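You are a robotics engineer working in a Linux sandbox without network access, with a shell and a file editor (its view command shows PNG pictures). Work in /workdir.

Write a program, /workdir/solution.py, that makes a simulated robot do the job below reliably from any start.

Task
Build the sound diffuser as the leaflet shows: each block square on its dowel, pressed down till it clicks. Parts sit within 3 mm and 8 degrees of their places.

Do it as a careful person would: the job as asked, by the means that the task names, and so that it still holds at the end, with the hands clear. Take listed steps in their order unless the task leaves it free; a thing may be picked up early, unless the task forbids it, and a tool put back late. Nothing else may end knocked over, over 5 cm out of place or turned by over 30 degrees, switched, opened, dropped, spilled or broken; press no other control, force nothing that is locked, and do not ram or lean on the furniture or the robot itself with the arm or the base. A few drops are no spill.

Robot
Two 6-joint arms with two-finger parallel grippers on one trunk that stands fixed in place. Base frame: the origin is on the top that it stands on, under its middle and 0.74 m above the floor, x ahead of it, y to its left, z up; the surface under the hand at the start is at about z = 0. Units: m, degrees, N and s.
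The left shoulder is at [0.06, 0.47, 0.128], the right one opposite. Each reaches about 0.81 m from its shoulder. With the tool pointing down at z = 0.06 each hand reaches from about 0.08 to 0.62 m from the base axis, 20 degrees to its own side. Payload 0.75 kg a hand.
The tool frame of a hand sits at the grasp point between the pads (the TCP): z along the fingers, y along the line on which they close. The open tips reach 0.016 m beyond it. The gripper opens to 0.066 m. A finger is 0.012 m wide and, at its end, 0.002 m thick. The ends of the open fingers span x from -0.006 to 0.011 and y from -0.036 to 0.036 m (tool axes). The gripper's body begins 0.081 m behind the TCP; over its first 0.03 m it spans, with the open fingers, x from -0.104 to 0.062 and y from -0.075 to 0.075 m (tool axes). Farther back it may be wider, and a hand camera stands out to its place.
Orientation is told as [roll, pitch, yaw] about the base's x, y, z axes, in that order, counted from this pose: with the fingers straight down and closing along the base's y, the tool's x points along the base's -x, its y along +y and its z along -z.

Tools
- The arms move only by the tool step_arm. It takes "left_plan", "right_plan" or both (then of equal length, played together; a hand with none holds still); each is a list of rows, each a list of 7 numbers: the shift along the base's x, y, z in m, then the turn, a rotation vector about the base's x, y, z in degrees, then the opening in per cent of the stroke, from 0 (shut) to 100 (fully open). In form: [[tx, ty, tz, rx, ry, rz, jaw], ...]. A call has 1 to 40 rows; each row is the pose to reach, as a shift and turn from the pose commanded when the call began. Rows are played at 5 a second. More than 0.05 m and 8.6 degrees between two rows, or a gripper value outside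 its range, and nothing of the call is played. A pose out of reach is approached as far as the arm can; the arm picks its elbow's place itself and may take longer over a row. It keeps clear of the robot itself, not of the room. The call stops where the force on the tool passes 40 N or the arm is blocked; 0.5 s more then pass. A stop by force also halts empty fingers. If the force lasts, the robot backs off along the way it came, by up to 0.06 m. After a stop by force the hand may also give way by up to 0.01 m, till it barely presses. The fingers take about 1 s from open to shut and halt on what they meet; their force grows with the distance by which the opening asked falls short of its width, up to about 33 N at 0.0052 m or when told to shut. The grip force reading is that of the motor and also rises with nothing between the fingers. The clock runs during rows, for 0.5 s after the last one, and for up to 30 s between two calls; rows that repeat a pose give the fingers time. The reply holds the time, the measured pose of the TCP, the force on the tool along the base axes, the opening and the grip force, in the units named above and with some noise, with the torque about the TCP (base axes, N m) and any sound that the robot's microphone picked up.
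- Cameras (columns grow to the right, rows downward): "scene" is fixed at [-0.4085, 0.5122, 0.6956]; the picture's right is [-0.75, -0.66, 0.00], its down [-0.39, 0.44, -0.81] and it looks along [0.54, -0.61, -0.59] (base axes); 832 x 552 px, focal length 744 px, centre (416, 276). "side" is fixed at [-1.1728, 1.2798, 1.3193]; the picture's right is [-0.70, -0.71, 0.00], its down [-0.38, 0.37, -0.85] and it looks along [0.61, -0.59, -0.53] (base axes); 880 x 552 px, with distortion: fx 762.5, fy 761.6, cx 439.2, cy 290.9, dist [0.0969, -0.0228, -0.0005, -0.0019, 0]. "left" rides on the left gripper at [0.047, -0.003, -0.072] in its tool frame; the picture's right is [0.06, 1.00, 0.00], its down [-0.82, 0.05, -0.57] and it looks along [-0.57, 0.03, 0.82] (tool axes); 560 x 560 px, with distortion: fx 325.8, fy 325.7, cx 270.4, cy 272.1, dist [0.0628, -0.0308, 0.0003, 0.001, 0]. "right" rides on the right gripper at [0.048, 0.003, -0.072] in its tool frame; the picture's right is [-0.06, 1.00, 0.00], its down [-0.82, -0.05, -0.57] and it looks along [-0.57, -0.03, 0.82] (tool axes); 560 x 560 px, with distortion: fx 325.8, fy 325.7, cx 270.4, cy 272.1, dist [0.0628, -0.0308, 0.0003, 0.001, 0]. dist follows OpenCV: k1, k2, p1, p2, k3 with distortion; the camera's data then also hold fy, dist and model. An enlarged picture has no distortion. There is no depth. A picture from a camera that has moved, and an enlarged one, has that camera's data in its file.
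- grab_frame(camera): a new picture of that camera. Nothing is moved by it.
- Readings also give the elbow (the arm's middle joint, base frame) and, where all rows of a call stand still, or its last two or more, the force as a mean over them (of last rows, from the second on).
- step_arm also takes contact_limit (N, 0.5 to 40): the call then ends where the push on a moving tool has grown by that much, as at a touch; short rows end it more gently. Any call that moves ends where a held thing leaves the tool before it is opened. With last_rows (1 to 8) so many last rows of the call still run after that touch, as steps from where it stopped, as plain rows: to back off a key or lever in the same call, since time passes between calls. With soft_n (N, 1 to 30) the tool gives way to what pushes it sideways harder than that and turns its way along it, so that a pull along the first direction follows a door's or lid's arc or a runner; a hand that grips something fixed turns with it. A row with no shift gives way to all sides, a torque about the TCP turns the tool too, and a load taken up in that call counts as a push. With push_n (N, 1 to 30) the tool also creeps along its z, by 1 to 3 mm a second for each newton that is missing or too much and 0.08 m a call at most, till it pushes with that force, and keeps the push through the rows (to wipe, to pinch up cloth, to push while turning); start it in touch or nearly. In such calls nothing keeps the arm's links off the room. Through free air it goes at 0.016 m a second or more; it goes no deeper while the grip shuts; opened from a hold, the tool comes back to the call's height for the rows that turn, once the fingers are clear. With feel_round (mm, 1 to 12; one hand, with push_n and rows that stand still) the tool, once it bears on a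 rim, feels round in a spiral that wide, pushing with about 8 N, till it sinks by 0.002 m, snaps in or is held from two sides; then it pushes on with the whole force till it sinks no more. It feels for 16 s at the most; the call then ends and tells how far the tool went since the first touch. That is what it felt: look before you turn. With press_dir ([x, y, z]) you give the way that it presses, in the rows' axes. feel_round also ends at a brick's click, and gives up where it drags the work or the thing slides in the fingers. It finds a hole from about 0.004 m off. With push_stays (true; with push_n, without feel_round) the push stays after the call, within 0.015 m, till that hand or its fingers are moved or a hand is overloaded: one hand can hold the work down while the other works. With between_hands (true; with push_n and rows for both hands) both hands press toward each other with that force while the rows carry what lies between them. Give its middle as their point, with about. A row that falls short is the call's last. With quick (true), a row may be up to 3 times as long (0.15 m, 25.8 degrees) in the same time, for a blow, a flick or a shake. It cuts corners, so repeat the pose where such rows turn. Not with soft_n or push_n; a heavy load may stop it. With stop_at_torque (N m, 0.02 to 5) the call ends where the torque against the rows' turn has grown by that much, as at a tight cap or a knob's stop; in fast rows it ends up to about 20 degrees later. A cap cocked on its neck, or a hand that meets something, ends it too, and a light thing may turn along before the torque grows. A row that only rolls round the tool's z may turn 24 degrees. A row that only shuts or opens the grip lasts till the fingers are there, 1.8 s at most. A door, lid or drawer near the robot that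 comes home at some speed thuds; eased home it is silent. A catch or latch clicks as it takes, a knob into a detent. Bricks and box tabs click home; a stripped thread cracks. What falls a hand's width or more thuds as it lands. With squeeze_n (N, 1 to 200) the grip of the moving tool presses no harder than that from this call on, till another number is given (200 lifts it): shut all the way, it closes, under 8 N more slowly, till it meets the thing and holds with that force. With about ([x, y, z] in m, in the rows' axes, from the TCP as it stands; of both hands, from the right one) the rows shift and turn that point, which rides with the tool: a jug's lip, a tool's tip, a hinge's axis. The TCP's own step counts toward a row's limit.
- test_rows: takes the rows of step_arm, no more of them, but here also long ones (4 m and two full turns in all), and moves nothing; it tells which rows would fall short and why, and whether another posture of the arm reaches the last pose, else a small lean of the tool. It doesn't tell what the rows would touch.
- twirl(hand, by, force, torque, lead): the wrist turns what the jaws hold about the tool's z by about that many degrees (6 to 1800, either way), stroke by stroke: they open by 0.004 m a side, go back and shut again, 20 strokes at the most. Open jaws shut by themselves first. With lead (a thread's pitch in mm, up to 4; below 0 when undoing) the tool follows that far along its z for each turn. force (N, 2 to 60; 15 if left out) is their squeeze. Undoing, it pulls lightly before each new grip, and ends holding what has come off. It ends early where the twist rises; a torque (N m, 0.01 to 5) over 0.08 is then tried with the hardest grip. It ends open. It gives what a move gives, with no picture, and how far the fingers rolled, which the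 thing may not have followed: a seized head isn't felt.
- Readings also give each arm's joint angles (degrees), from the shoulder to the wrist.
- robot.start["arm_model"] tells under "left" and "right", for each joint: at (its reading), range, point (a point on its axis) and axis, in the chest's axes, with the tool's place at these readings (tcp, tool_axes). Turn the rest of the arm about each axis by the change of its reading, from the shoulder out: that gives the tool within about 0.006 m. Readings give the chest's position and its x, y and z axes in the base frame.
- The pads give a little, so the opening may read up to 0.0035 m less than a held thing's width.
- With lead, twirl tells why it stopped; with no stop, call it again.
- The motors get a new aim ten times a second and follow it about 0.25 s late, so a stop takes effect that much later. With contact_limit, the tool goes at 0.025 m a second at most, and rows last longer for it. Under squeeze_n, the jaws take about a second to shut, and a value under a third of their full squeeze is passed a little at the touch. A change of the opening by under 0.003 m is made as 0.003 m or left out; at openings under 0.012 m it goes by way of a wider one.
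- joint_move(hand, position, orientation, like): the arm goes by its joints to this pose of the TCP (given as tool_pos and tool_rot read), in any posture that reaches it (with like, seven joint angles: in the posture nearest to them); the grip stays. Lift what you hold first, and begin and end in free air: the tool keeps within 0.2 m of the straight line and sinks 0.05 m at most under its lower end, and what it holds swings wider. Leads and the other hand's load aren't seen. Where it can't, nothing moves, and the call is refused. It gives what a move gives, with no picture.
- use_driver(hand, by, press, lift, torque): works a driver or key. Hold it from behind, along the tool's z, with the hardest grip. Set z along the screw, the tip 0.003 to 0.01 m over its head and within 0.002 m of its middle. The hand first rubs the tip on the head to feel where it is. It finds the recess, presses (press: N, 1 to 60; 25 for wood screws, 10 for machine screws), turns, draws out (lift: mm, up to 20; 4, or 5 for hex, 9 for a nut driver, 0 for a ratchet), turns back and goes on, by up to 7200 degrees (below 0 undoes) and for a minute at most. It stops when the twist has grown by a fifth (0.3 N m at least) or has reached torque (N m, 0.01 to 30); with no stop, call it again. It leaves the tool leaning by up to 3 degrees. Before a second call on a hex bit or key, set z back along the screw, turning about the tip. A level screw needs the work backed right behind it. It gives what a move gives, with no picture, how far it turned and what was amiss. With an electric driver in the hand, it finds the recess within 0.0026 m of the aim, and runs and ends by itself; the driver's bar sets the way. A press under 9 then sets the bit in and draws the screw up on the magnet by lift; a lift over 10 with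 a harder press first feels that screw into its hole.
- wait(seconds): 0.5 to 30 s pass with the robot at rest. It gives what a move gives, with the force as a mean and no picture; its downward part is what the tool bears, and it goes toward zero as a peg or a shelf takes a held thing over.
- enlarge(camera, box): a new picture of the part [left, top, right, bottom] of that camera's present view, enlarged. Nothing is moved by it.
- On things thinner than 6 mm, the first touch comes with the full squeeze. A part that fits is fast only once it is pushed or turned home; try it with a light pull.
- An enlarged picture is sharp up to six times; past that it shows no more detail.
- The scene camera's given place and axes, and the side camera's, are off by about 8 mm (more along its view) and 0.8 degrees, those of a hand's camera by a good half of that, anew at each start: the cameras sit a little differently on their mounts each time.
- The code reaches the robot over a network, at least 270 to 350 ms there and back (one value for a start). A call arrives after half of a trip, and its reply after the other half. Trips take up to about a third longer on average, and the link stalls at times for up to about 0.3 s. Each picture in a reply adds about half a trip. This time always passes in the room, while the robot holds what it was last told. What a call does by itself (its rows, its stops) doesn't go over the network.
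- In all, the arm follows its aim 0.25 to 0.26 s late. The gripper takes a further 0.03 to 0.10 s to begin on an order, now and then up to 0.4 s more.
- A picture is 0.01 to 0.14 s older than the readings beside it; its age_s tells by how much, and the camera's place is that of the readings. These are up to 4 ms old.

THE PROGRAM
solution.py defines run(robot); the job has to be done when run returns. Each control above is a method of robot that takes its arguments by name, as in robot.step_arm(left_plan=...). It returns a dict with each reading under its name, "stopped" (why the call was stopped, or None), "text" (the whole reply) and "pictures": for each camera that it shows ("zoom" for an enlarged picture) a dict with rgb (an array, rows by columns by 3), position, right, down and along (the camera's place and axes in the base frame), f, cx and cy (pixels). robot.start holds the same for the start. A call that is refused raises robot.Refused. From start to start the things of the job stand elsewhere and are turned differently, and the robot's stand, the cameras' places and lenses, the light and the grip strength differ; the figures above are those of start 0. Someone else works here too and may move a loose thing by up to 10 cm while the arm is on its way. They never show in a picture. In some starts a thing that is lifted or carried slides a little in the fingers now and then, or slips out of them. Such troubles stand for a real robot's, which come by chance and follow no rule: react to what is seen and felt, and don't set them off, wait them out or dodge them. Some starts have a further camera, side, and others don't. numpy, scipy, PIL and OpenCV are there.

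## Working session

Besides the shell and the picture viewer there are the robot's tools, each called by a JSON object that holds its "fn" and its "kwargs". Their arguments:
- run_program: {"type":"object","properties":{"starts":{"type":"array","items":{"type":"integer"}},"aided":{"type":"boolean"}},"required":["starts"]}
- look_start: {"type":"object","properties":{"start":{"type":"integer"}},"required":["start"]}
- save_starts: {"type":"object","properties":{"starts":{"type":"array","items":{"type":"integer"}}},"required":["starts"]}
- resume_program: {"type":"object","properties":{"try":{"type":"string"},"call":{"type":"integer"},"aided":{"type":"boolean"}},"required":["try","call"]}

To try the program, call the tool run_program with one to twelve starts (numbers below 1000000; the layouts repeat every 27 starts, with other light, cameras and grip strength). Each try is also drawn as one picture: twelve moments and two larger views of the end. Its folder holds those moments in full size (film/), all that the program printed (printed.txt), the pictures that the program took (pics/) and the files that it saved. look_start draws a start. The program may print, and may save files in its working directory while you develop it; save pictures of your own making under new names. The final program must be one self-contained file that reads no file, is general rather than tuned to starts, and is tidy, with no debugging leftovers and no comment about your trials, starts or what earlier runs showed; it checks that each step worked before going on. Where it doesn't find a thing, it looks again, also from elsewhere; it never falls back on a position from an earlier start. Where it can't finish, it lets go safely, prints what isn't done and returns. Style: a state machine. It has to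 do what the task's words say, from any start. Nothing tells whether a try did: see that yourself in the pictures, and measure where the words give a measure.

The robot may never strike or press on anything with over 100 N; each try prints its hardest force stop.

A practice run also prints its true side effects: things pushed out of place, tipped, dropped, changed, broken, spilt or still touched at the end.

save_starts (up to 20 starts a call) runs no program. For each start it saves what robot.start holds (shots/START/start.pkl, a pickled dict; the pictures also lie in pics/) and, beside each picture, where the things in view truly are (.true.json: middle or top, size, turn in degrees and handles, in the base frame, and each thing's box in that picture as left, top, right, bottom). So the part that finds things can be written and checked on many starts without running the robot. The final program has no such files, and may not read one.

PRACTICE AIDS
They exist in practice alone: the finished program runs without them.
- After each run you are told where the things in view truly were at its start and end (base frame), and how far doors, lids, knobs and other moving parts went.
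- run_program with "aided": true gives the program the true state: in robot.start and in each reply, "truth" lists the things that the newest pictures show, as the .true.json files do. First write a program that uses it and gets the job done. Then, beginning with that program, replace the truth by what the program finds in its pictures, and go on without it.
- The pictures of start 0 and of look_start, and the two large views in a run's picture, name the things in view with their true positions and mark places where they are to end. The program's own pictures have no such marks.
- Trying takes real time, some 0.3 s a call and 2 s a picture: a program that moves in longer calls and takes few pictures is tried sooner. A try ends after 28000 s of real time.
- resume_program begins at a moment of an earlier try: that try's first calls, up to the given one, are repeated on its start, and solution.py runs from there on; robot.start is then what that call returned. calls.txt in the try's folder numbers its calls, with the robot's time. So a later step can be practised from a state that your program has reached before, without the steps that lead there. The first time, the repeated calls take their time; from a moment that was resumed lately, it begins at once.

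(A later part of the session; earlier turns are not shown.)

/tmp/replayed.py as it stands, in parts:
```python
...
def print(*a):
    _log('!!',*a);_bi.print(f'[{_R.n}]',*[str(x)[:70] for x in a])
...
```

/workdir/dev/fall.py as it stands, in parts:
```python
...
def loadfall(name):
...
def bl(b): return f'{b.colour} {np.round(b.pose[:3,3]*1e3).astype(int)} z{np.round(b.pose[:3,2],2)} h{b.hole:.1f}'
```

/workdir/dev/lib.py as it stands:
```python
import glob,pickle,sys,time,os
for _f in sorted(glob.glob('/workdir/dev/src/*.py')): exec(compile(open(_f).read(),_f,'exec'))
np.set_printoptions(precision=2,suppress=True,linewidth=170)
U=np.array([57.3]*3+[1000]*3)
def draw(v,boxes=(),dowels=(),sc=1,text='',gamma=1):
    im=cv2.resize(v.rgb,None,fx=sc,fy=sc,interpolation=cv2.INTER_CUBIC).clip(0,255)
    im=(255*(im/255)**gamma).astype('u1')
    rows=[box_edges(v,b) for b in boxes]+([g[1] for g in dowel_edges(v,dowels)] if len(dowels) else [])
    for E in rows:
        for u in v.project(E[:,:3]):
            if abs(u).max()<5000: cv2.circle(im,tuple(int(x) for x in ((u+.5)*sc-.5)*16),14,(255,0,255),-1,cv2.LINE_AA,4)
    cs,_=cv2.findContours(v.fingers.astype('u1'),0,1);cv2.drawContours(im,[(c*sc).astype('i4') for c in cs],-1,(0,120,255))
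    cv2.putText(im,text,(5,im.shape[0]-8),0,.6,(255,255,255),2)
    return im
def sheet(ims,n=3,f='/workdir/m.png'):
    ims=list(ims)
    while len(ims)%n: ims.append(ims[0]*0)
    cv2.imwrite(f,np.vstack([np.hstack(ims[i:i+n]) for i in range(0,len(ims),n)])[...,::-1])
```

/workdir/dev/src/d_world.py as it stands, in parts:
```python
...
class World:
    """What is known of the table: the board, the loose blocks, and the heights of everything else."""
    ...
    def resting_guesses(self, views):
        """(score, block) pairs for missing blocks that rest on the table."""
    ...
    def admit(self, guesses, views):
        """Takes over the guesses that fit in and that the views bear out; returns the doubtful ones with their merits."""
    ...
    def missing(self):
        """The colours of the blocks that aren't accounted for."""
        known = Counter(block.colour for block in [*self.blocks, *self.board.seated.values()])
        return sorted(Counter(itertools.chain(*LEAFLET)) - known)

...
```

```bash
cd /workdir/dev; cat src/d_world.py | tail -n +151; cat src/e_plan.py
```

```text
        elbow, wrist, tool = linkage(side, q)
        crook = SHOULDER[side] + rz(q[0]) @ ry(q[1])[:, 2] * 0.3
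        at = np.vstack([crook, elbow, (elbow + wrist) / 2, wrist, apply(tool, points[:, :3])])
        room = self.room(at, [box for box in boxes if distance(box.pose, tool) < 0.3])
        return np.minimum(room, at[:, 2]) - np.append(LINK_RADII, points[:, 3])

    def clearance(self, side, q, points, boxes):
        return float(self.clearances(side, q, points, boxes).min())

    def labels(self, view, boxes):
        """What the view shows at each level above each cell; the given boxes count as OTHER."""
        image = np.full(view.rgb.shape[:2], OTHER, np.uint8)
        for colour, label in LABELS.items():
            image[view.masks[colour]] = label
        image[view.covered(boxes, 0.002)] = OTHER
        image[view.masks["table"]] = FREE
        return np.array([image[index] * shown for index, shown in view.cells()])

    def resting_guesses(self, views):
        """(score, block) pairs for missing blocks that rest on the table."""
        labels = np.array([self.labels(view, self.boxes()) for view in views])
        guesses = []
        for colour, lying in itertools.product(self.missing(), (True, False)):
            height = WIDTH if lying else LENGTH[colour]
            foot, top = labels[:, 0], labels[:, np.argmin(abs(np.array(LEVELS) - height + 0.004))]
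            seen = ((foot != UNSEEN) & (top != UNSEEN) & ((foot != OTHER) | (top != OTHER))).sum(0) + 0.5
            own = ((foot == LABELS[colour]) & (top == LABELS[colour])).sum(0) / seen
            free = ((foot == FREE) | (top == FREE)).sum(0) / seen
            half = np.array([LENGTH[colour] if lying else WIDTH, WIDTH]) / 2
            yaws = np.arange(0, 180 if lying else 90, 10) * DEG
            guesses += [(score, resting(colour, place, yaw, lying))
                        for score, place, yaw in GRID.rectangles(own - free, free - own, half, yaws, 0.012, 10)
                        if score > 0.45]
        return guesses

    def perches(self):
        """The places where the middle of a block can be that rests on the table, the board or other blocks."""
        tops = np.zeros(GRID.shape, np.float32)
        for box in sorted(self.obstacles(), key=lambda box: box.corners()[:, 2].max()):
            GRID.fill(tops, apply(box.pose, CORNERS * (box.half + [0.03, 0.03, 0.03])), box.corners()[:, 2].max())
        places = np.array([GRID.points(z)[::2, ::2] for z in np.arange(0.02, 0.16, VOXEL)])
        places = places[places[..., 2] < tops[::2, ::2] + 0.04]
        return places[self.room(places, self.boxes()) > 0.004]

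    def fallen_guesses(self, views):
        """The same for blocks that have come to rest on anything, at any angle."""
        guesses, blocks = [], [box for box in self.boxes() if box.colour in LENGTH]
        for colour in self.missing():
            alike, look = [box for box in blocks if box.colour == colour], "pale" if colour == "cream" else colour
            votes = [np.select([view.masks[look] & ~view.covered(alike, 0.002), view.masks["table"], view.covered(blocks, 0.002)],
                               [1, -3, -0.3], -1.5) for view in views]
            poses = likely_poses(views, votes, self.perches(), Block(colour, np.eye(4)).half, look == "pale")
            turns = [np.eye(3), rx(np.pi / 2), ry(np.pi / 2)] if LENGTH[colour] < 1.5 * WIDTH else [np.eye(3)]
            guesses += [Block(colour, pose @ frame(turn)) for pose in poses for turn in turns]
        return [(self.confirm(block, views, spread(8, 8, 6, 6), (16, 8, 4, 2)) / 4, block) for block in guesses]

    def find_missing(self, views):
        """Adds the blocks that these views show; returns the poses that deserve a closer look, the likeliest first."""
        doubtful = self.admit(self.resting_guesses(views), views) + self.admit(self.fallen_guesses(views), views)
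        return [block.pose for merit, block in sorted(doubtful, key=lambda pair: -pair[0])
                if merit > SURE / 2 and block.colour in self.missing()]

    def confirm(self, block, views, doubt=spread(0.3, 8, 5, 1.5), radii=(8, 4, 2)):
        """Fits a guess to the views that show it best; returns how well it agrees with them."""
        others = self.boxes(block)
        ranked = []
        for view in views:
            count, own, _ = showing(view, block, others)
            if count >= 9:
                ranked.append((count * own / distance(view.pose, block.pose), view))
        merits = []
        for _, view in sorted(ranked, key=lambda pair: -pair[0])[:3][::-1]:
            fit = fit_block(view, block, doubt, radii, others)
            merits.append(fit.support * min(fit.count / 12, 1))
            if merits[-1] > 0.5:
                block.pose = fit.pose
        return float(np.mean(sorted(merits)[-2:])) if merits else 0.0

    def admit(self, guesses, views):
        """Takes over the guesses that fit in and that the views bear out; returns the doubtful ones with their merits."""
        known, doubtful = len(self.blocks), []
        rated = [(score, self.confirm(block, views), block) for score, block in guesses]
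        for _, merit, block in sorted(rated, key=lambda guess: -guess[0] - guess[1]):
            core = apply(block.pose, LATTICE * (block.half - 0.007))
            if block.colour in self.missing() and core[:, 2].min() > 0 and box_distances(core, self.boxes()).min() > 0:
                taken_by_other_things = self.mapped and self.heights[GRID.index(block.pose[:3, 3])] > 0
                if merit > SURE + 0.17 * taken_by_other_things:
                    self.blocks.append(block)
                else:
                    doubtful.append((merit, block))
        for block in self.blocks[known:]:
            block.add_evidence(np.clip(sum(hole_evidence(view, block, self.boxes(block)) for view in views), -2, 2))
            GRID.fill(self.heights, apply(block.pose, CORNERS * (block.half + 0.008)), 0)
        if len(self.blocks) > known:
            self.chart(self.heights)
        return doubtful

    def forget(self, views, suspects=()):
        """Drops the loose blocks that these views show to be gone, and the suspects that they don't confirm."""
        gone = []
        for block in self.blocks:
            shares = [showing(view, block, self.boxes(block)) for view in views if distance(view.pose, block.pose) < 0.45]
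            tables = [table for count, _, table in shares if count >= 9]
            if tables and np.median(tables) > 0.4 or block in suspects and self.confirm(block, views) < SURE:
                gone.append(block)
        self.blocks = [block for block in self.blocks if block not in gone]
        return gone

    def missing(self):
        """The colours of the blocks that aren't accounted for."""
        known = Counter(block.colour for block in [*self.blocks, *self.board.seated.values()])
        return sorted(Counter(itertools.chain(*LEAFLET)) - known)

    def seat(self, block, slot):
        self.blocks = [other for other in self.blocks if other is not block]
        self.board.seated[slot] = Box(block.colour, seat_pose(block.colour, slot), block.half)

    def carve(self, views):
        """Maps everything but the board and the blocks: a column ends where the table is seen through it."""
        free, seen = np.zeros((2, len(LEVELS), *GRID.shape))
        for view in views:
            telling = view.masks["table"] | ~view.covered(self.boxes(), 0.004)
            for level, (index, shown) in enumerate(view.cells()):
                free[level] += view.masks["table"][index] & shown
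                seen[level] += telling[index] & shown
        empty = free > np.minimum(0.4 * seen, 2 + 0.1 * seen)
        lowest = empty.argmax(0)
        heights = np.float32(np.where(empty.any(0), np.array(LEVELS)[lowest], CLUTTER))
        heights[empty.any(0) & (np.take_along_axis(seen.cumsum(0) - seen, lowest[None], 0)[0] == 0)] = 0
        for box in self.boxes():
            GRID.fill(heights, apply(box.pose, CORNERS * (box.half + 0.008)), 0)
        heights = cv2.morphologyEx(cv2.medianBlur(heights, 3), cv2.MORPH_CLOSE, np.ones((5, 5)))
        x, y, _ = np.moveaxis(GRID.points(), -1, 0)
        table = heights == 0
        screened = cv2.morphologyEx(np.uint8(~table & (x > 0.44) & (x < 0.66) & (y > -0.5)), cv2.MORPH_OPEN, np.ones((19, 61)))
        if screened.any():
            foot = screened.any(1).argmax()
            heights[foot - 7:foot][heights[foot - 7:foot] > LEVELS[-1]] = 0
            heights[foot:] = np.minimum((x[foot:] - x[foot]) * LEAFLET_SLOPE, 0.28) * screened[foot + 4]
        heights[x < 0] = 0
        walls = (y < y[0, table.sum(0) > 15].min()) | (x > x[table.sum(1) > 15, 0].max())
        self.chart(np.where(walls, 1.0, heights))
        self.mapped = True


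# --------------------------------------------------------------------------------------- planning

PAD = np.array([0.0, 0.0, 0.012])       # where the fingers pinch, in the tool's frame
TAKE_GAP, LEAVE_GAP = 0.054, 0.047      # openings round a loose block and round a seated one
ROOM = 0.012                            # kept to everything on the way

Grasp = namedtuple("Grasp", "lean roll depth by_top cost")  # the lean from the block's axis, the pads' depth under its top
Hold = namedtuple("Hold", "cost pose tool slot")            # pose is the block's, turned so that the grasp fits it
Move = namedtuple("Move", "block side grasp start end")     # with no grasp, the block is slid along the table


def usual_grasps(colour):
    """By the top, shallow enough to clear the neighbours on the board; or by the body, to turn a block over."""
    by_top = [Grasp(lean * DEG, 0, sink - 0.004 * np.cos(lean * DEG) - 0.011 * np.sin(lean * DEG), True, cost + abs(lean - 18) / 80)
              for lean in (10, 18, 26, 33, 40) for sink, cost in ((0.036, 0.0), (0.023, 0.15), (0.017, 0.7))]
    by_body = [Grasp(sign * lean * DEG, 0, LENGTH[colour] * (0.38 if lean < 90 else 0.5), False, abs(lean - 48) / 150)
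               for lean in (40, 48, 56, 66, 78, 90, 132) for sign in (-1, 1)]
    return list(itertools.product(SHOULDER, by_top + by_body))


def awkward_grasps(colour):
    """To get a block out of a tight place: near its ends, and with the hand tipped sideways."""
    length, hand, block = LENGTH[colour], hand_points(TAKE_GAP), Block(colour, np.eye(4))
    grasps = [Grasp(sign * lean * DEG, roll * DEG, depth, False, 0.5 + abs(roll) / 8)
              for lean in (0, 15, 30, 45, 60, 75, 90, 105, 120, 135) for sign in (-1, 1) for roll in (0, -9, 9, -18, 18)
              for depth in (0.012, length / 2, length - 0.012)]
    return [(side, grasp) for grasp in grasps for side in SHOULDER
            if (box_distances(apply(grasp_pose(colour, grasp), hand[:, :3]), [block]) > hand[:, 3]).all()]


def grasp_pose(colour, grasp):
    """The tool in the block's frame."""
    axes = tool_axes(0, grasp.lean, grasp.roll)
    return frame(axes, Z * (LENGTH[colour] / 2 - grasp.depth) - axes @ PAD)


def entry_height(board, slot):
    """How far above its seat a block clears the dowel and the neighbours."""
    return max([DOWEL_HEIGHT, *board.neighbours(slot).values()])


def way_in(pose):
    """The steepest direction along the two faces of a block that are gripped."""
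    up = Z - pose[2, 1] * pose[:3, 1]
    return up / np.linalg.norm(up)


def hold_cost(world, side, tool, gap, boxes, lift=0.04 * Z):
    """How awkward a tool pose is that has to be reached from the offset lift; None where it can't be done."""
    postures, clears = [], []
    for share in (0, 1, 0.4):
        postures.append(reach(side, shift(*share * lift) @ tool))
        clears.append(0 if postures[-1] is None else world.clearance(side, postures[-1], hand_points(gap), boxes))
        if clears[-1] < 0.0015:
            return None
    slack = min((postures - JOINT_LOW).min(), (JOINT_HIGH - postures).min())
    twist = 0.08 * abs(postures[0][3]) + 0.04 * abs(postures[0][5])
    failed = sum(distance(pose, tool) < 0.02 and angle(pose, tool) < 13 * DEG for pose in world.mishaps[side])
    return max(0, 1 - clears[0] / 0.01) ** 2 + 0.4 * max(0, 1 - slack / (12 * DEG)) + twist + 1.5 * failed


def holds(world, colour, pose, grasps, boxes, slot=None):
    """The ways to hold a block at this pose, by (arm, grasp)."""
    lift, gap = (0.04, TAKE_GAP) if slot is None else (entry_height(world.board, slot) + 0.008, LEAVE_GAP)
    quarters, found = [pose @ frame(rz(k * np.pi / 2)) for k in range(4)], {}
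    for side, grasp in grasps:
        if grasp.by_top and abs(pose[2, 2]) < 0.7 or not grasp.by_top and slot is not None:
            continue
        relative = grasp_pose(colour, grasp)
        for turned in quarters:
            tool = turned @ relative
            if tool[2, 2] < 0.05 and abs(tool[2, 1]) < 0.72:
                cost = hold_cost(world, side, tool, gap, boxes, lift * way_in(turned))
                if cost is not None:
                    keep_cheaper(found, (side, grasp), Hold(cost + grasp.cost / 2, turned, tool, slot))
    return found


def keep_cheaper(table, key, hold):
    if key not in table or hold.cost < table[key].cost:
        table[key] = hold


def discomfort(world, block):
    """For each cell, by how much it is too cramped for a block, and by how much it is out of the arms' easy reach."""
    taken = np.uint8(world.heights > 0)
    for box in world.boxes(block):
        GRID.fill(taken, box.corners(), 1)
    room = cv2.distanceTransform(1 - taken, cv2.DIST_L2, 5) * GRID.cell
    places = GRID.points()
    arm_length = np.min([np.linalg.norm(places[..., :2] - shoulder[:2], axis=2) for shoulder in SHOULDER.values()], axis=0)
    return np.maximum(0.08 - room, 0), np.maximum([0.08 - places[..., 0], 0.2 - arm_length, arm_length - 0.58], 0).sum(0)


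def spots(world, block, count, clear_of=None):
    """Free places on the table, as (cost, place): roomy ones on the block's way to the board come first."""
    (cramped, remote), places = discomfort(world, block), GRID.points()
    cost = 15 * cramped + sum(np.linalg.norm(places[..., :2] - pose[:2, 3], axis=2) for pose in (block.pose, world.board.pose))
    cost[(cramped > 0.038) | (remote > 0)] = 99
    if clear_of is not None:
        cost[np.linalg.norm(places[..., :2] - clear_of.pose[:2, 3], axis=2) < 0.18] = 99
    found = []
    while len(found) < count and cost.min() < 99:
        row, column = np.unravel_index(cost.argmin(), cost.shape)
        found.append((cost[row, column], places[row, column]))
        cv2.circle(cost, (int(column), int(row)), int(0.045 / GRID.cell), 99, -1)
    return found


def rests(world, block, count, lying_too, clear_of=None):
    """Poses in which a block can be left on the table, as (cost, pose)."""
    postures = [(yaw, False) for yaw in (0, 30, 60)] + [(yaw, True) for yaw in range(0, 360, 60) if lying_too]
    rested = [(cost, resting(block.colour, place, yaw * DEG, lying))
              for cost, place in spots(world, block, count, clear_of) for yaw, lying in postures]
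    boxes = world.boxes(block)
    return [(cost, other.pose) for cost, other in rested if world.has_room(other, boxes)]


def plan_move(world, block, side_in_use, thorough, clear_of=None):
    """The first move of the shortest chain that ends with the block on a dowel, or well clear of something; or None."""
    colour, board, boxes = block.colour, world.board, world.obstacles(block)
    grasps, onward, stops = usual_grasps(colour), {}, None
    starts = holds(world, colour, block.pose, grasps, boxes)
    if thorough:
        awkward = holds(world, colour, block.pose, awkward_grasps(colour), boxes)
        starts.update(sorted(awkward.items(), key=lambda item: item[1].cost)[:4])
        grasps += [key for key in starts if key not in grasps]
    if not starts:
        return None
    if clear_of is None:
        covered = [slot for other in world.blocks if other is not block for slot in world.covered_slots(other)]
        goals = [(board.pose @ seat_pose(colour, slot), slot) for slot in board.open_slots(colour) if slot not in covered]
    else:
        goals = [(pose, None) for _, pose in rests(world, block, 6, True, clear_of)]
    for pose, slot in goals:
        for key, hold in holds(world, colour, pose, grasps, boxes, slot).items():
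            keep_cheaper(onward, key, hold)
    for _ in range(5 if thorough else 2):
        choices = [(starts[key].cost + onward[key].cost + 0.15 * (key[0] != side_in_use), key) for key in starts if key in onward]
        if choices:
            key = min(choices)[1]
            return Move(block, *key, starts[key], onward[key])
        if stops is None:
            stops = [(cost, holds(world, colour, pose, grasps, boxes))
                     for cost, pose in rests(world, block, 20 if thorough else 7, thorough)]
        before = dict(onward)
        for cost, ways in stops:
            rest = min([ways[key].cost + before[key].cost for key in ways if key in before], default=None)
            for key, hold in ways.items() if rest is not None else ():
                keep_cheaper(onward, key, hold._replace(cost=2 + cost + rest + hold.cost))
    return None


def fingertip(tool):
    """The lowest point of the shut fingers when the tool is turned like this, in the tool's frame."""
    return shift(FINGER[0 if tool[2, 0] > 0 else 2, 0], 0, TIP)


def touches(world, point, sides, boxes):
    """The ways to put a shut hand's fingertips on a point, as (cost, arm, tool pose), best first."""
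    found = []
    for side, yaw, lean, roll in itertools.product(sides, range(0, 360, 30), (-40, -25, -10, 10, 25, 40), (0, -22, 22)):
        axes = tool_axes(yaw * DEG, lean * DEG, roll * DEG)
        tool = frame(axes, point) @ inverse(fingertip(axes))
        cost = hold_cost(world, side, tool, 0, boxes)
        if cost is not None:
            found.append((cost + (abs(lean) + abs(roll)) / 100, side, tool))
    return sorted(found, key=lambda touch: touch[0])


def plan_slide(world, block):
    """A move that slides a low, level block toward the open with the fingertips on its top, or None."""
    boxes, body = world.obstacles(block), apply(block.pose, LATTICE * block.half)
    top = body[body[:, 2] > body[:, 2].max() - 0.004]
    if len(top) < 25 or top[0, 2] > 0.055:
        return None

    def room(points):
        """The map errs on the safe side, so the block may brush along what it shows."""
        return np.minimum(world.room(points, []) + 0.014, box_distances(points, boxes))

    least = np.minimum(room(body) - 0.001, 0.008)
    badness, slides = sum(discomfort(world, block)), []
    for yaw in np.concatenate([np.arange(24) * 15 * DEG, [heading(way * block.pose[:3, k]) for way in (-1, 1) for k in range(3)]]):
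        steps = np.arange(0.015, 0.2, 0.015)[:, None] * rz(yaw)[:, 0]
        steps = list(itertools.takewhile(lambda step: (room(body + step) > least).all(), steps))
        slides += [(15 * badness[GRID.index(top + step)].mean() + np.linalg.norm(step), step) for step in steps[2:]]
    ways = touches(world, top.mean(0), SHOULDER, boxes)[:60]
    for _, step in sorted(slides, key=lambda slide: slide[0]):
        for cost, side, tool in ways:
            if all(hold_cost(world, side, shift(*step * share) @ tool, 0, boxes) is not None for share in (1, 0.5, 0.25, 0.75)):
                return Move(block, side, None, Hold(cost, block.pose, tool, None),
                            Hold(0, shift(*step) @ block.pose, shift(*step) @ tool, None))
    return None


def plans(world, blocks, side_in_use):
    """Moves that clear the board or get one of these blocks on, or None, from the plainest to the last resort."""
    yield from (plan_move(world, fallen, side_in_use, True, world.board) for fallen in world.blocks if world.covered_slots(fallen))
    yield from (plan_slide(world, block) for block in blocks[:1] if block.failures % 4 == 3)
    yield from (plan_move(world, block, side_in_use, thorough) for thorough in (False, True) for block in blocks)
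    crowding = sorted(itertools.product(world.blocks, blocks), key=lambda pair: distance(pair[0].pose, pair[1].pose))
    yield from (plan_move(world, other, side_in_use, True, block)
                for other, block in crowding if 0 < distance(other.pose, block.pose) < 0.13)
    yield from (plan_slide(world, block) for block in blocks)


def waypoints(side, start, goal):
    """Postures to go by: above and behind either end, and with the arm tucked in, where the wrist can turn."""
    found = []
    for q in (start, goal):
        pose, inward = forward(side, q), rz(q[0]) @ -X
        found += [reach(side, shift(*(inward * drawn + Z * rise)) @ pose)
                  for rise in (0.03, 0.06, 0.1, 0.15, 0.21) for drawn in (0, 0.04, 0.1, -0.04)]
        found += [reach(side, shift(z=rise) @ pose @ shift(z=-0.07)) for rise in (0.01, 0.06)]
        found += [np.array([turn, *np.multiply(tuck, DEG), q[5]])
                  for turn in (q[0], 0.75 * q[0], (start[0] + goal[0]) / 2, -30 * DEG * OUTWARD[side])
                  for tuck in ((-15, 105, 0, 85), (-3, 85, 0, 70))]
        found += list(np.clip(q + np.random.default_rng(0).normal((0, -10, -10, 0, 0, 0), 14, (16, 6)) * DEG, JOINT_LOW, JOINT_HIGH))
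    return [q for q in found if q is not None]


def find_way(world, side, start, goal, points, boxes):
    """The shortest path by waypoints that keeps clear of everything; it may be as tight as its ends near them."""
    ends = []
    for q in (start, goal):
        clear = world.clearances(side, q, points, boxes)
        ends.append((forward(side, q), np.minimum(clear, max(clear.min(), 0.002)) - 0.002))

    def free(q):
        tool = forward(side, q)
        needed = np.minimum(*(least + 0.1 * distance(tool, end) for end, least in ends))
        return (world.clearances(side, q, points, boxes) > np.minimum(needed, ROOM)).all()

    @functools.lru_cache(maxsize=None)
    def free_leg(a, b):
        count = 2 * len(swing(side, nodes[a], nodes[b]))
        coarse_first = sorted(range(1, count), key=lambda k: -(k & -k))
        return all(free(nodes[a] + (nodes[b] - nodes[a]) * k / count) for k in coarse_first)

    nodes = [start, goal]
    if not free_leg(0, 1):
        nodes += [q for q in waypoints(side, start, goal) if free(q)]
    costs = np.array([[effort(a, b) + 0.1 for b in nodes] for a in nodes])
    while True:
        lengths, before = dijkstra(costs, indices=1, return_predecessors=True)
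        if np.isinf(lengths[0]):
            raise NoWay(f"no free way for the {side} arm")
        legs = [(0, before[0])]
        while legs[-1][1] != 1:
            legs.append((legs[-1][1], before[legs[-1][1]]))
        blocked = next((leg for leg in legs if not free_leg(*leg)), None)
        if blocked is None:
            return [q for a, b in legs for q in [*swing(side, nodes[a], nodes[b]), nodes[b]]]
        costs[blocked] = costs[blocked[::-1]] = np.inf


def vantages(world, arm, target, distances, leans=(-10, 5, 20), rolls=(0,)):
    """Postures from which the arm's camera sees a point."""
    points, boxes, found = hand_points(arm.gap), world.obstacles(), []
    for yaw, lean, roll, away in itertools.product(range(0, 360, 30), leans, rolls, distances):
        q = reach(arm.side, arm.looking(target, away, tool_axes(yaw * DEG, lean * DEG, roll * DEG)), 3 * DEG)
        if q is not None and world.clearance(arm.side, q, points, boxes) > 0.025:
            found.append(q)
    return found


def effort(start, goal):
    return float(np.linalg.norm((goal - start) * [2, 1.5, 1, 1, 1, 0.5]))
```

```bash
cd /workdir/dev; sed -n 1,290p src/f_job.py
```

```text
# ---------------------------------------------------------------------------------------- the job

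SURVEY = ((0.10, 0.03), (0.13, 0.22), (0.30, 0.26), (0.30, 0.46), (0.52, 0.46), (0.57, 0.29), (0.48, 0.08))  # x, y outward
IN_HAND = np.array([0.8 * DEG, 2 * DEG, 0.8 * DEG, 0.002, 0.001, 0.002])        # how far a held block may be off
AIMS = [radius * np.array([np.cos(2.4 * k), np.sin(2.4 * k)])                   # for the hole, in a widening spiral
        for k, radius in enumerate(0.0007 * np.sqrt(np.maximum(np.arange(16) - 1, 0)))]
PUSHES = (0, 18, 24, 30, 35)                                                    # N
SLIDING = 5                                                                     # N on a block that is slid
SIGHTINGS = 8                                                                   # of the board, to calibrate an arm
PATIENCE = 48                                                                   # steps and troubles spent on one block


def percent(gap):
    return 100 * gap / STROKE


class Job:
    """The state machine: each state is a method that returns the next one."""

    def __init__(self, robot):
        self.robot = robot
        self.arms = {side: Arm(robot, side) for side in SHOULDER}
        self.arm = self.arms["left"]
        self.world = World()
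        self.views = []         # of the survey or the search under way
        self.move = None        # the move under way
        self.held = None        # the pose of its block in the tool's frame, while that is in the fingers
        self.place = None       # where a trouble came up that hasn't been looked into yet
        self.tries = 0          # since the last block went home

    def run(self):
        faults = (Trouble, self.robot.Refused, np.linalg.LinAlgError)
        state = self.begin
        while state is not None and self.tries < PATIENCE + 8:
            try:
                state = state()
            except faults as trouble:
                print(f"{state.__name__}: {trouble}")
                self.tries += 1
                state = self.recover
        if self.held is not None:
            with contextlib.suppress(*faults):
                self.abandon()
        left = [f"{len(self.world.board.open_slots(colour))} {colour}" for colour in LENGTH if self.world.board.open_slots(colour)]
        print(f"Not done: {', '.join(left)} blocks are still to be fitted." if left else "All blocks are pressed home.")

    # -------------------------------------------------------------------------------------- moving

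    def tool_points(self):
        """The hand and what it holds, as rows of point and margin."""
        points = hand_points(self.arm.gap)
        if self.held is None:
            return points
        return np.vstack([points, np.pad(apply(self.held, LATTICE * self.move.block.half), ((0, 0), (0, 1)))])

    def obstacles(self):
        return self.world.obstacles(None if self.held is None else self.move.block)

    def height(self):
        """Of the lowest point of the hand and what it holds."""
        return apply(self.arm.pose, self.tool_points()[:, :3])[:, 2].min()

    def posture(self, tool):
        """Joint angles for a tool pose that the move under way needs."""
        arm, world = self.arm, self.world
        q = reach(arm.side, tool, -5 * DEG)
        if q is None or world.clearance(arm.side, q, hand_points(arm.gap), world.obstacles(self.move.block)) < -0.002:
            raise Trouble(f"the {arm.side} hand can't get to where the {self.move.block.colour} block needs it")
        return q

    def travel(self, goal):
        self.arm.follow(find_way(self.world, self.arm.side, self.arm.q, goal, self.tool_points(), self.obstacles()))

    def rise(self):
        """Goes straight up till everything on the table is below, as far as the arm reaches and has room."""
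        arm, points = self.arm, self.tool_points()
        least = np.minimum(self.world.clearances(arm.side, arm.q, points, []), 0.002) - 0.004

        def possible(q):
            return q[2] > JOINT_LOW[2] - 6 * DEG and q[4] > 4 * DEG and (self.world.clearances(arm.side, q, points, []) > least).all()

        path = straight(arm.side, arm.pose, shift(z=max(0.15 - self.height(), 0)) @ arm.pose, 0.012)
        arm.follow([arm.q, *itertools.takewhile(possible, path)])
        arm.resync()

    def parking(self, side):
        return solve(side, frame(tool_axes(0), (0.3, 0.44 * OUTWARD[side], 0.24)))

    def use(self, side):
        """Makes this the arm at work, with the other one out of the way."""
        if side != self.arm.side:
            self.travel(self.parking(self.arm.side))
            self.arm = self.arms[side]

    def tool_for(self, block_pose):
        return block_pose @ inverse(self.held)

    def over_seat(self, height, aside=(0, 0)):
        """The tool pose that has the held block this far above its seat."""
        board, end = self.world.board.pose, self.move.end
        quarter = round(heading(board[:3, :3].T @ end.pose[:3, 0]) / (np.pi / 2))
        return self.tool_for(board @ seat_pose(self.move.block.colour, end.slot) @ frame(rz(quarter * np.pi / 2), (*aside, height)))

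    def foot(self):
        return self.held @ shift(z=-self.move.block.half[2])

    def foot_offset(self):
        """Where the held block's hole is, from the foot of its dowel."""
        return (inverse(self.world.board.pose @ slot_pose(self.move.end.slot)) @ self.arm.pose @ self.foot())[:3, 3]

    def feel_way(self, level, aside, tolerance):
        """Lowers the block lightly past a level at which it may catch, aiming anew till it gets by."""
        arm, board, drift = self.arm, self.world.board, np.zeros(2)
        first = board.pose
        for aim in aside + AIMS:
            arm.line(self.over_seat(level + 0.003, aim - drift), 0.008)
            self.sight()
            if distance(board.pose, first) > 0.006:
                raise Trouble("the board is being pushed away")
            arm.settle(self.over_seat(level + 0.002, aim - drift), tolerance, self.foot(), 3)
            arm.line(self.over_seat(level - 0.009, aim - drift), 0.003)
            offset = self.foot_offset()
            if offset[2] < level - 0.0045:
                return
            if offset[2] > level + 0.005:
                break
            drift = np.clip(drift + 0.4 * (offset[:2] - aim), -0.002, 0.002)
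        raise Trouble(f"the {self.move.block.colour} block doesn't go down")

    def touch(self, tool, tip):
        """Shuts the fingers and sets their tips down at this pose."""
        self.arm.grip(SHUT)
        self.travel(self.posture(shift(z=0.03) @ tool))
        self.arm.settle(shift(z=0.018) @ tool, 0.0015, tip, 3)
        self.arm.line(tool, 0.003)

    def bear_down(self, tool, point):
        """Presses harder step by step, till there is a click."""
        for first, force in zip(PUSHES, PUSHES[1:]):
            if not self.arm.clicked:
                self.arm.push(tool, point, force, first)

    def note_seated(self):
        self.world.seat(self.move.block, self.move.end.slot)
        self.tries = 0

    def let_go(self, gap):
        """Opens the fingers and lifts them off the block."""
        self.arm.grip(percent(gap))
        self.held = None
        self.arm.line(shift(z=self.move.grasp.depth + 0.024) @ self.arm.pose, 0.012)

    def abandon(self):
        """Lowers the held block till it rests on something, and leaves it there."""
        arm = self.arm
        arm.play(straight(arm.side, arm.pose, shift(z=-self.height()) @ arm.pose, 0.005), contact_limit=8)
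        self.let_go(TAKE_GAP)

    # ------------------------------------------------------------------------------------- looking

    def look(self):
        view = self.arm.view(self.world.tone)
        self.world.tone = view.table
        return view

    def look_from(self, postures):
        """A view from the first of these postures that the arm gets to; None if there is none."""
        for q in postures[:5]:
            with contextlib.suppress(NoWay):
                self.travel(q)
                return self.look()
        return None

    def look_at(self, target, distances, unlike=(), leans=(-10, 5, 20)):
        """A view of a point from a handy place, away from where the given views were taken."""
        def cost(q):
            eye = forward(self.arm.side, q) @ self.arm.mount
            return effort(self.arm.q, q) - 25 * min([0.15, *(distance(eye, view.pose) for view in unlike)])

        return self.look_from(sorted(vantages(self.world, self.arm, target, distances, leans), key=cost))

    def collect(self, targets, distances=(0.27, 0.32)):
        """Adds a view of each of these points to the views."""
        for target in targets:
            view = self.look_at(np.array(target), distances, self.views[-4:])
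            self.views += [view] if view else []

    def sweep(self):
        """Views of the table's half on the side of the arm at work."""
        self.collect([(x, y * OUTWARD[self.arm.side], 0.02) for x, y in SURVEY])

    def inspect(self, place):
        """Adds views of a place from all round, and checks the blocks that are thought to be near it."""
        if abs(place[1]) > 0.2:
            self.use("left" if place[1] > 0 else "right")
        self.collect([(*place[:2], 0.03)] * 4, (0.24, 0.3))
        self.world.forget(self.views, [block for block in self.world.blocks if distance(block.pose, shift(*place[:2])) < 0.12])

    def find_board(self, radius, turn):
        """Looks for the board this far round its last pose; returns the view that shows it, or None."""
        board, tried = self.world.board, []
        for aside in (0 * X, -0.08 * X, 0.08 * X, 0.12 * Y, -0.12 * Y):
            view = self.look_at(board.pose[:3, 3] + aside, (0.36,), tried, leans=(5, 20, 35))
            if view:
                tried.append(view)
                fit = board.search(view, radius, turn, self.world.blocks)
                if fit.support > 0.6 and fit.count > 90:
                    board.pose = fit.pose
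                    return view
        return None

    def check_board(self, view):
        """Corrects the board's pose by a view; tells whether the view showed it where it was expected."""
        fit = self.world.board.refit(view, self.world.blocks)
        if fit.support > 0.5 and fit.count > 20:
            self.world.board.pose = fit.pose
        return self.world.board.pose is fit.pose

    def relocate(self, view, block):
        """Corrects a loose block's pose, and which end has the hole, by a close view."""
        others = self.world.boxes(block)
        fit = max((fit_block(view, block, spread(0.7, 5, 4, 2), radii, others) for radii in ((8, 4, 2), (24, 12, 6, 3, 2))),
                  key=lambda fit: fit.support)
        if fit.support < 0.55 or fit.count < 12:
            raise Trouble(f"the {block.colour} block isn't where it was")
        block.pose = fit.pose
        block.add_evidence(2 * hole_evidence(view, block, others))

    def check_grip(self):
        if not self.arm.holds():
            raise Trouble(f"the {self.move.block.colour} block has left the fingers")

    def check_depth(self):
        if apply(inverse(self.held), PAD)[2] > self.move.block.half[2] - 0.003:
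            raise Trouble(f"the {self.move.block.colour} block has slid to the fingertips")

    def check_hold(self, *other_guesses):
        """Measures how the block sits in the fingers; returns the view, or None if that doesn't show it."""
        self.check_grip()
        view, block = self.look(), self.move.block
        others = self.world.boxes(block)

        def fit_from(pose, radii):
            return fit_block(view, Block(block.colour, pose), IN_HAND, radii, others, held=True)

        best = max((fit_from(view.tool @ held, (6, 3, 2)) for held in (self.held, *other_guesses)), key=lambda fit: fit.support)
        if best.support < 0.7:
            for turn, slide in itertools.product((0, -6, 6, -14, 14, -26, 26), (0, 0.004, 0.009, 0.015, 0.021, -0.004)):
                slipped = shift(z=-slide) @ view.tool @ frame(ry(turn * DEG), PAD) @ shift(*-PAD) @ self.held
                fit = fit_from(slipped, (12, 6, 3, 2))
                best = fit if fit.support > best.support + 0.08 else best
        if best.support > 0.5:
            self.held = inverse(view.tool) @ best.pose
        block.pose = view.tool @ self.held
        return view if best.support > 0.5 else None

    def sight(self):
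        """Measures the held block and the board in one picture."""
        view = self.check_hold()
        if view is None:
            raise Trouble(f"can't see how the {self.move.block.colour} block sits in the fingers")
        self.check_depth()
        if not self.check_board(view):
            raise Trouble("the board isn't where it was")
        self.posture(self.over_seat(0.004))

    # ---------------------------------------------------------------------------- states: the start

    def begin(self):
        for self.arm in self.arms.values():
            self.arm.resync()
            self.travel(self.parking(self.arm.side))
        return self.study

    def study(self):
        """Each arm finds the board, calibrates itself on it, and looks over its half of the table."""
        world = self.world = World()
        sightings, self.views = [], []
        for side in sorted(self.arms, key=lambda side: side != self.arm.side):
            self.use(side)
            view = self.find_board(0.2, np.pi / 2)
            postures = vantages(world, self.arm, world.board.pose[:3, 3], (0.25, 0.32, 0.4), (-5, 10, 25, 40), (-25, 0, 25))
            tried, wanted = [], len(sightings) + SIGHTINGS
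            while view and len(tried) < 2 * SIGHTINGS:
                tried.append(self.arm.q)
                self.views.append(view)
                fit = world.board.search(view, 0.06, 10 * DEG)
                if fit.support > 0.6 and fit.count > 60:
                    sightings.append((view, inverse(view.pose) @ fit.pose))
                    misfits = calibrate(self.arms, world.board, sightings)
```

```bash
cd /workdir/dev; sed -n 291,600p src/f_job.py; ls ../falls 2>/dev/null | head -50; cat t48.py
```

```text
                if len(sightings) == wanted:
                    break
                postures.sort(key=lambda q: 0.3 * effort(self.arm.q, q) - min(effort(q, old) for old in tried))
                view = self.look_from(postures)
            if len(sightings) < wanted or np.sort(misfits)[-3] > 12:
                raise Trouble(f"the {side} arm's views of the board are too few or don't agree")
            self.sweep()
        return self.survey

    def survey(self):
        """Finds the blocks in those views and maps everything else."""
        world = self.world
        for view in self.views:
            self.arms[view.side].locate(view)
        world.admit(world.resting_guesses(self.views), self.views)
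        world.carve(self.views)
        self.views = []
        self.place = world.board.pose[:3, 3] if world.missing() else None
        return self.choose

    # ------------------------------------------------------------------------- states: one move

    def choose(self):
        """Takes up the leaflet's first step that isn't done, with the block that is easiest to get."""
        world = self.world
        colours = [colour for colour in LENGTH if world.board.open_slots(colour)]
        if not colours or self.tries >= PATIENCE:
            return self.finish
        self.tries += 1
        if self.place is not None:
            return self.search
        blocks = [block for block in world.blocks if block.colour == colours[0]]
        blocks.sort(key=lambda block: (block.failures, block.pose[2, 2] < 0.9, distance(block.pose, self.arm.pose)))
        self.move = next(filter(None, plans(world, blocks, self.arm.side)), None)
        if self.move is None:
            print(f"choose: no way to take a {colours[0]} block" if blocks else f"choose: no {colours[0]} block in sight")
            self.tries += 2
            self.place = (blocks[0] if blocks else world.board).pose[:3, 3]
            return self.search
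        return self.approach if self.move.block.hole >= 1 or abs(self.move.block.pose[2, 2]) > 0.7 else self.peek

    def peek(self):
        """Looks at an end of a lying block, to learn which one has the hole."""
        block = self.move.block
        self.use(self.move.side)

        def cost(q):
            eye = forward(self.arm.side, q) @ self.arm.mount
            end, size = nearer_end(eye, block)
            sight_line = np.linspace(apply(block.pose, Z * end * block.half[2]), eye[:3, 3], 20)
            screened = box_distances(sight_line, self.world.boxes(block)).min() < 0.008
            return effort(self.arm.q, q) - 300 * min(size, 0.03) + 20 * screened

        view = self.look_from(sorted(vantages(self.world, self.arm, block.pose[:3, 3], (0.18, 0.24), (10, 22, 34)), key=cost))
        block.hole = max(block.hole, 1)
        if view:
            self.relocate(view, block)
            block.hole = max(block.hole, 1)
        return self.choose

    def approach(self):
        """Looks at the block from just short of the grasp; after a failure, from elsewhere."""
        world, (block, side, grasp, start, _) = self.world, self.move
        self.use(side)
        self.arm.resync()
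        self.arm.jaw = percent(TAKE_GAP)
        stands = [reach(side, shift(z=up) @ start.tool @ shift(z=-back)) for up in (0.015, 0.035, 0.06) for back in (0.065, 0.045)]
        stands = [q for q in stands if q is not None and world.clearance(side, q, hand_points(TAKE_GAP), world.obstacles()) > 0.006]
        view = self.look_from(stands if block.failures % 3 < 2 else []) or self.look_at(block.pose[:3, 3], (0.16, 0.2, 0.26))
        if view is None:
            raise Trouble(f"no view of the {block.colour} block")
        before = block.pose
        self.relocate(view, block)
        if world.forget([view]):
            raise Trouble("a block has been moved")
        if distance(block.pose, before) > 0.008 or angle(block.pose, before) > 10 * DEG:
            return self.choose
        motion = block.pose @ inverse(before)
        self.move = self.move._replace(start=start._replace(pose=motion @ start.pose, tool=motion @ start.tool))
        return self.take if grasp else self.slide

    def slide(self):
        """Draws a block that can't be taken where it is toward the open, with the fingertips on its top."""
        arm, (block, _, _, start, end) = self.arm, self.move
        tip = fingertip(start.tool)
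        self.touch(start.tool, tip)
        arm.rub(start.tool, shift(z=-0.004) @ start.tool, tip, SLIDING)
        lower = shift(z=((arm.pose - start.tool) @ tip)[2, 3] - 0.003)
        arm.rub(lower @ start.tool, lower @ end.tool, tip, SLIDING)
        self.world.mishaps[arm.side].append(start.tool)
        arm.line(shift(z=0.04) @ arm.pose, 0.012)
        self.rise()
        arm.grip(percent(TAKE_GAP))
        block.pose, block.failures, self.place = end.pose, 0, end.pose[:3, 3]
        return self.search

    def take(self):
        arm, (block, _, grasp, start, end) = self.arm, self.move
        self.travel(self.posture(shift(*0.038 * way_in(start.pose)) @ start.tool))
        arm.line(start.tool, 0.012)
        if arm.settle(start.tool, 0.0013, tries=3) > 0.004:
            raise Trouble("something is in the fingers' way")
        arm.grip(SHUT)
        if not arm.holds():
            raise Trouble(f"missed the {block.colour} block")
        as_it_lay = inverse(arm.pose) @ start.pose
        square = frame(tool_axes(0, grasp.lean).T, as_it_lay[:3, 3] * [1, 0, 1])
        self.held = frame(ry(difference(as_it_lay, square)[1]) @ square[:3, :3], square[:3, 3])
        arm.clicked = False
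        arm.line(shift(z=0.035) @ start.tool, 0.012)
        if self.world.covered_slots(block):
            self.rise()
        self.check_hold(as_it_lay)
        return self.set_down if end.slot is None else self.line_up

    def set_down(self):
        """Rests the block on the table, the way that the next grasp needs."""
        arm, block, end = self.arm, self.move.block, self.move.end
        self.travel(self.posture(shift(z=0.025) @ self.tool_for(end.pose)))
        self.check_hold()
        tool = self.tool_for(end.pose)
        self.posture(tool)
        arm.line(shift(z=0.005) @ tool, 0.01)
        arm.line(shift(z=-0.0015) @ tool, 0.003)
        self.check_grip()
        block.pose = frame(end.pose[:3, :3], (*(arm.pose @ self.held)[:2, 3], end.pose[2, 3]))
        block.hole = min(block.hole, 2)
        self.let_go(TAKE_GAP + 0.006)
        return self.choose

    def line_up(self):
        """Brings the block over its dowel."""
        self.check_depth()
        self.travel(self.posture(self.over_seat(entry_height(self.world.board, self.move.end.slot) + 0.012)))
        self.sight()
        return self.enter

    def enter(self):
        """Lowers the block in between its neighbours, past the top of each and shying away from them."""
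        around = self.world.board.neighbours(self.move.end.slot)
        for level in sorted(set(around.values()), reverse=True):
            crowd = np.array([(0, 0), *(way for way, height in around.items() if height >= level)])
            self.feel_way(level, -0.0015 * (crowd.max(0) + crowd.min(0)), 0.001)
        return self.insert

    def insert(self):
        """Gets the dowel into the hole."""
        self.arm.clicked = False
        self.feel_way(DOWEL_HEIGHT, np.zeros(2), 0.0007)
        return self.press

    def press(self):
        self.bear_down(self.over_seat(0), self.foot())
        return self.release

    def release(self):
        """Lets go of a block that is on its dowel: lifted now, it might take the board along."""
        self.move.block.pose = self.arm.pose @ self.held
        if self.arm.clicked:
            self.note_seated()
        self.held = None
        self.arm.follow([self.arm.q])
        self.let_go(LEAVE_GAP)
        return self.choose if self.arm.clicked else self.tamp

    def tamp(self):
        """Presses a block that hasn't clicked yet with the shut fingertips."""
        arm, world, block, slot = self.arm, self.world, self.move.block, self.move.end.slot
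        top = apply(world.board.pose @ slot_pose(slot), Z * LENGTH[block.colour])
        ways = touches(world, top, [arm.side], world.obstacles(block))
        if not ways:
            raise Trouble(f"no way to press on the {block.colour} block")
        tool = ways[0][2]
        tip = fingertip(tool)
        self.touch(tool, tip)
        self.bear_down(tool, tip)
        home = arm.clicked or abs((arm.pose @ tip)[2, 3] - top[2]) < 0.0015
        if home:
            self.note_seated()
        arm.line(shift(z=0.04) @ tool, 0.012)
        arm.grip(percent(TAKE_GAP))
        if not home:
            raise Trouble(f"the {block.colour} block doesn't click")
        return self.choose

    # ---------------------------------------------------------------------------- states: troubles

    def recover(self):
        """Notes what went wrong and gets the hand clear."""
        arm, world, move = self.arm, self.world, self.move
        if self.held is not None and arm.clicked and move.end.slot is not None:
            return self.release
        self.place = arm.pose[:3, 3]
        if move:
            move.block.failures += 1
            world.mishaps[move.side].append((move.start if self.held is None else move.end).tool)
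            self.place = move.block.pose[:3, 3] if self.held is None else self.place
        if self.held is not None and not arm.holds():
            world.blocks.remove(move.block)
            self.held = None
        if self.held is None:
            arm.grip(max(arm.jaw, percent(LEAVE_GAP)))
        self.rise()
        if not world.mapped:
            return self.begin if self.tries < 6 else self.finish
        return self.choose if self.held is None else self.put_back

    def put_back(self):
        """Rests the held block on the table, on whichever face is easiest."""
        arm, world, (block, _, _, start, _) = self.arm, self.world, self.move
        self.check_hold()
        boxes, ends = world.obstacles(block), []
        for cost, place in [(0, start.pose[:3, 3]), *spots(world, block, 8)]:
            for yaw, lying in itertools.product(np.arange(0, 360, 30) * DEG, (False, True)):
                rested = resting(block.colour, place, yaw, lying)
                for quarter in range(4 if lying else 1) if world.has_room(rested, boxes) else ():
                    pose = rested.pose @ frame(rz(quarter * np.pi / 2))
                    awkward = hold_cost(world, arm.side, self.tool_for(pose), TAKE_GAP, boxes)
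                    if awkward is not None:
                        ends.append(Hold(cost + awkward + lying, pose, self.tool_for(pose), None))
        if not ends:
            raise Trouble(f"no room to put the {block.colour} block down")
        self.move = self.move._replace(end=min(ends, key=lambda end: end.cost))
        return self.set_down

    def search(self):
        """Looks round the place of the trouble, and then all over the table, till everything is accounted for."""
        world, place = self.world, self.place
        self.place, self.views, self.move = None, [], None
        view = self.find_board(0.11, 30 * DEG)
        if view:
            self.check_board(view)
            self.views.append(view)
        self.inspect(place)
        sides, tried = sorted(self.arms, key=lambda side: side == self.arm.side), []
        while world.missing():
            hints = [hint for hint in world.find_missing(self.views) if all(distance(hint, old) > 0.04 for old in tried)]
            if hints and len(tried) < 2 * (3 - len(sides)):
                tried.append(hints[0])
                self.inspect(hints[0][:3, 3])
            elif sides and world.missing():
                self.use(sides.pop())
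                self.sweep()
                world.forget(self.views)
            else:
                break
        self.views = []
        return self.choose

    def finish(self):
        self.move = None
        self.travel(self.parking(self.arm.side))
        return None


def run(robot):
    Job(robot).run()
024_start27_0174_4.pkl
024_start27_0188_11.pkl
024_start27_0203_18.pkl
024_start30_0130_4.pkl
024_start30_0144_11.pkl
024_start30_0159_18.pkl
024_start30_0196_4.pkl
024_start30_0210_11.pkl
024_start30_0225_18.pkl
024_start33_0119_4.pkl
024_start33_0133_11.pkl
024_start33_0148_18.pkl
024_start33_0263_4.pkl
024_start33_0277_11.pkl
024_start33_0292_18.pkl
024_start34_0129_4.pkl
024_start34_0144_11.pkl
024_start34_0159_18.pkl
024_start34_0198_4.pkl
024_start34_0213_11.pkl
024_start34_0228_18.pkl
024_start36_0179_4.pkl
024_start36_0270_4.pkl
024_start36_0614_4.pkl
024_start36_0698_4.pkl
024_start36_0816_4.pkl
024_start36_0858_4.pkl
024_start36_0880_4.pkl
024_start37_0152_4.pkl
024_start37_0166_11.pkl
024_start37_0181_18.pkl
024_start39_0109_4.pkl
024_start39_0175_4.pkl
024_start39_0355_4.pkl
024_start39_0493_4.pkl
024_start39_0640_4.pkl
024_start39_0654_11.pkl
024_start39_0669_18.pkl
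024_start40_0090_4.pkl
024_start40_0389_4.pkl
024_start40_0411_4.pkl
024_start40_0606_4.pkl
024_start40_0720_4.pkl
024_start40_0735_11.pkl
024_start40_0883_4.pkl
024_start41_0113_4.pkl
024_start41_0127_11.pkl
024_start41_0142_18.pkl
024_start41_0199_4.pkl
024_start41_0213_11.pkl
from fall import *
cf=World.confirm;M={}
def confirm(w,b,v,*a):
    m=cf(w,b,v,*a);M[id(b)]=m;return m
World.confirm=confirm
for f in sys.argv[1:]:
    w,views=loadfall(f);n=len(w.blocks);miss=w.missing();t=time.process_time()
    h=w.find_missing(views) if n else w.admit(w.resting_guesses(views),views);new=w.blocks[n:]
    print(f,len(views),miss,*([f'{bl(b)} m{M[id(b)]:.2f}' for b in new] if n else [len(new)]),'hints',[np.round(p[:3,3]*1e3).astype(int) for p in h[:3]] if n else '',f'{time.process_time()-t:.0f}s',flush=True)
```

```bash
cd /workdir/dev; ls ../falls | grep 025_start31 | tail -12; cat fall.py; (timeout 550 python3 t48.py 35_007 38_006 45_006 32_007 27_0174 30_0130 34_0198 41_0113 36_0858 42_0826 40_0883 37_0152 2>&1 | cut -c1-300)
```

```text
025_start31_0067_30.pkl
025_start31_0092_5.pkl
from lib import *
def loadfall(name):
    d=pickle.load(open(glob.glob(f'/workdir/falls/02?_start{name}*.pkl')[0] if not name.startswith('/') else name,'rb'))
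    w=World.__new__(World);w.board=Board(d['board']);w.blocks=[];w.mapped=bool(d["blocks"] or d["seated"]);w.tone=TABLE_TONE;w.mishaps={s:[] for s in SHOULDER}
    for s,c in d['seated'].items(): w.board.seated[s]=Box(c,seat_pose(c,s),Block(c,np.eye(4)).half)
    for c,p,h in d['blocks']:
        b=Block(c,p);b.hole=h;w.blocks.append(b)
    w.chart(d['heights']);views=[]
    for v in d['views']:
        pic=dict(rgb=cv2.imdecode(v['jpg'],1),f=v['focal'][0],fy=v['focal'][1],cx=v['centre'][0]+.5,cy=v['centre'][1]+.5,dist=v['dist'])
        V=View(pic,v['side'],v['reading'],v['gap'],v['table']);V.place(v['tool'],inverse(v['tool'])@v['pose']);views.append(V)
    w.mounts=d['mounts']
    return w,views
def bl(b): return f'{b.colour} {np.round(b.pose[:3,3]*1e3).astype(int)} z{np.round(b.pose[:3,2],2)} h{b.hole:.1f}'
35_007 31 ['brown', 'cream', 'red', 'teal', 'yellow'] 20 hints  5s
38_006 30 ['brown', 'cream', 'red', 'teal', 'yellow'] 19 hints  5s
45_006 30 ['brown', 'cream', 'red', 'teal', 'yellow'] 19 hints  5s
32_007 30 ['brown', 'cream', 'red', 'teal', 'yellow'] 20 hints  4s
27_0174 4 ['cream'] cream [358  13  49] z[-0.38  0.07  0.92] h2.0 m0.92 hints [] 4s
30_0130 4 ['cream'] cream [354  21  48] z[-0.23 -0.3   0.93] h2.0 m0.84 hints [] 4s
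34_0198 4 ['cream'] hints [array([545, 180,  19]), array([545, 178,  18]), array([543, 184,  25])] 5s
41_0113 4 ['cream'] hints [array([317, -10,  51]), array([317,  -8,  52]), array([318, -10,  48])] 3s
36_0858 4 ['teal'] hints [] 3s
42_0826 4 ['teal'] hints [] 2s
40_0883 4 ['teal'] teal [ 538 -141   48] z[-0.5  -0.   -0.86] h0.0 m0.99 hints [] 2s
37_0152 4 ['cream'] cream [228  63  43] z[-0.  0.  1.] h2.0 m0.99 hints [] 5s
```

```bash
cd /workdir/dev; cat > t49.py <<'E'
from fall import *
cf=World.confirm;M={}
def confirm(w,b,v,*a):
    m=cf(w,b,v,*a);M[id(b)]=m;return m
World.confirm=confirm
for f in sys.argv[1:]:
    w,views=loadfall(f)
    g=w.resting_guesses(views)
    d=w.admit(g,views)
    print(f,len(w.blocks),w.missing(),sorted(round(M[id(b)],2) for b in w.blocks)[:8])
    for m,b in sorted(d,key=lambda p:-p[0])[:4]: print('   ',round(m,2),bl(b),[round(s,2) for s,x in g if x is b])
E
ls ../falls | grep -E '_00[0-9]{2}_(2[0-9]|3[0-9])' ; python3 t49.py 38_006 45_006 35_007 32_007 31_0067
```

```text
025_start28_0070_30.pkl
025_start29_0068_30.pkl
025_start31_0067_30.pkl
025_start32_0070_30.pkl
025_start35_0072_31.pkl
025_start38_0067_30.pkl
025_start45_0068_30.pkl
025_start46_0067_30.pkl
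025_start63_0068_30.pkl
025_start66_0067_30.pkl
025_start67_0068_30.pkl
025_start68_0067_30.pkl
38_006 19 ['cream'] [0.87, 0.9, 0.92, 0.96, 0.97, 0.98, 0.98, 0.99]
    0.09 cream [760 520  19] z[1. 0. 0.] h0.0 [0.65]
    0.08 cream [ 756 -360   19] z[1. 0. 0.] h0.0 [0.66]
    0.06 cream [780 616  19] z[0. 1. 0.] h0.0 [0.65]
    0.06 cream [780 616  15] z[0. 0. 1.] h0.0 [0.66]
45_006 19 ['red'] [0.92, 0.94, 0.94, 0.94, 0.94, 0.95, 0.95, 0.95]
35_007 20 [] [0.85, 0.88, 0.9, 0.92, 0.94, 0.96, 0.96, 0.97]
32_007 20 [] [0.69, 0.87, 0.89, 0.95, 0.96, 0.96, 0.97, 0.98]
31_0067 20 [] [0.92, 0.92, 0.94, 0.95, 0.95, 0.95, 0.95, 0.96]
```

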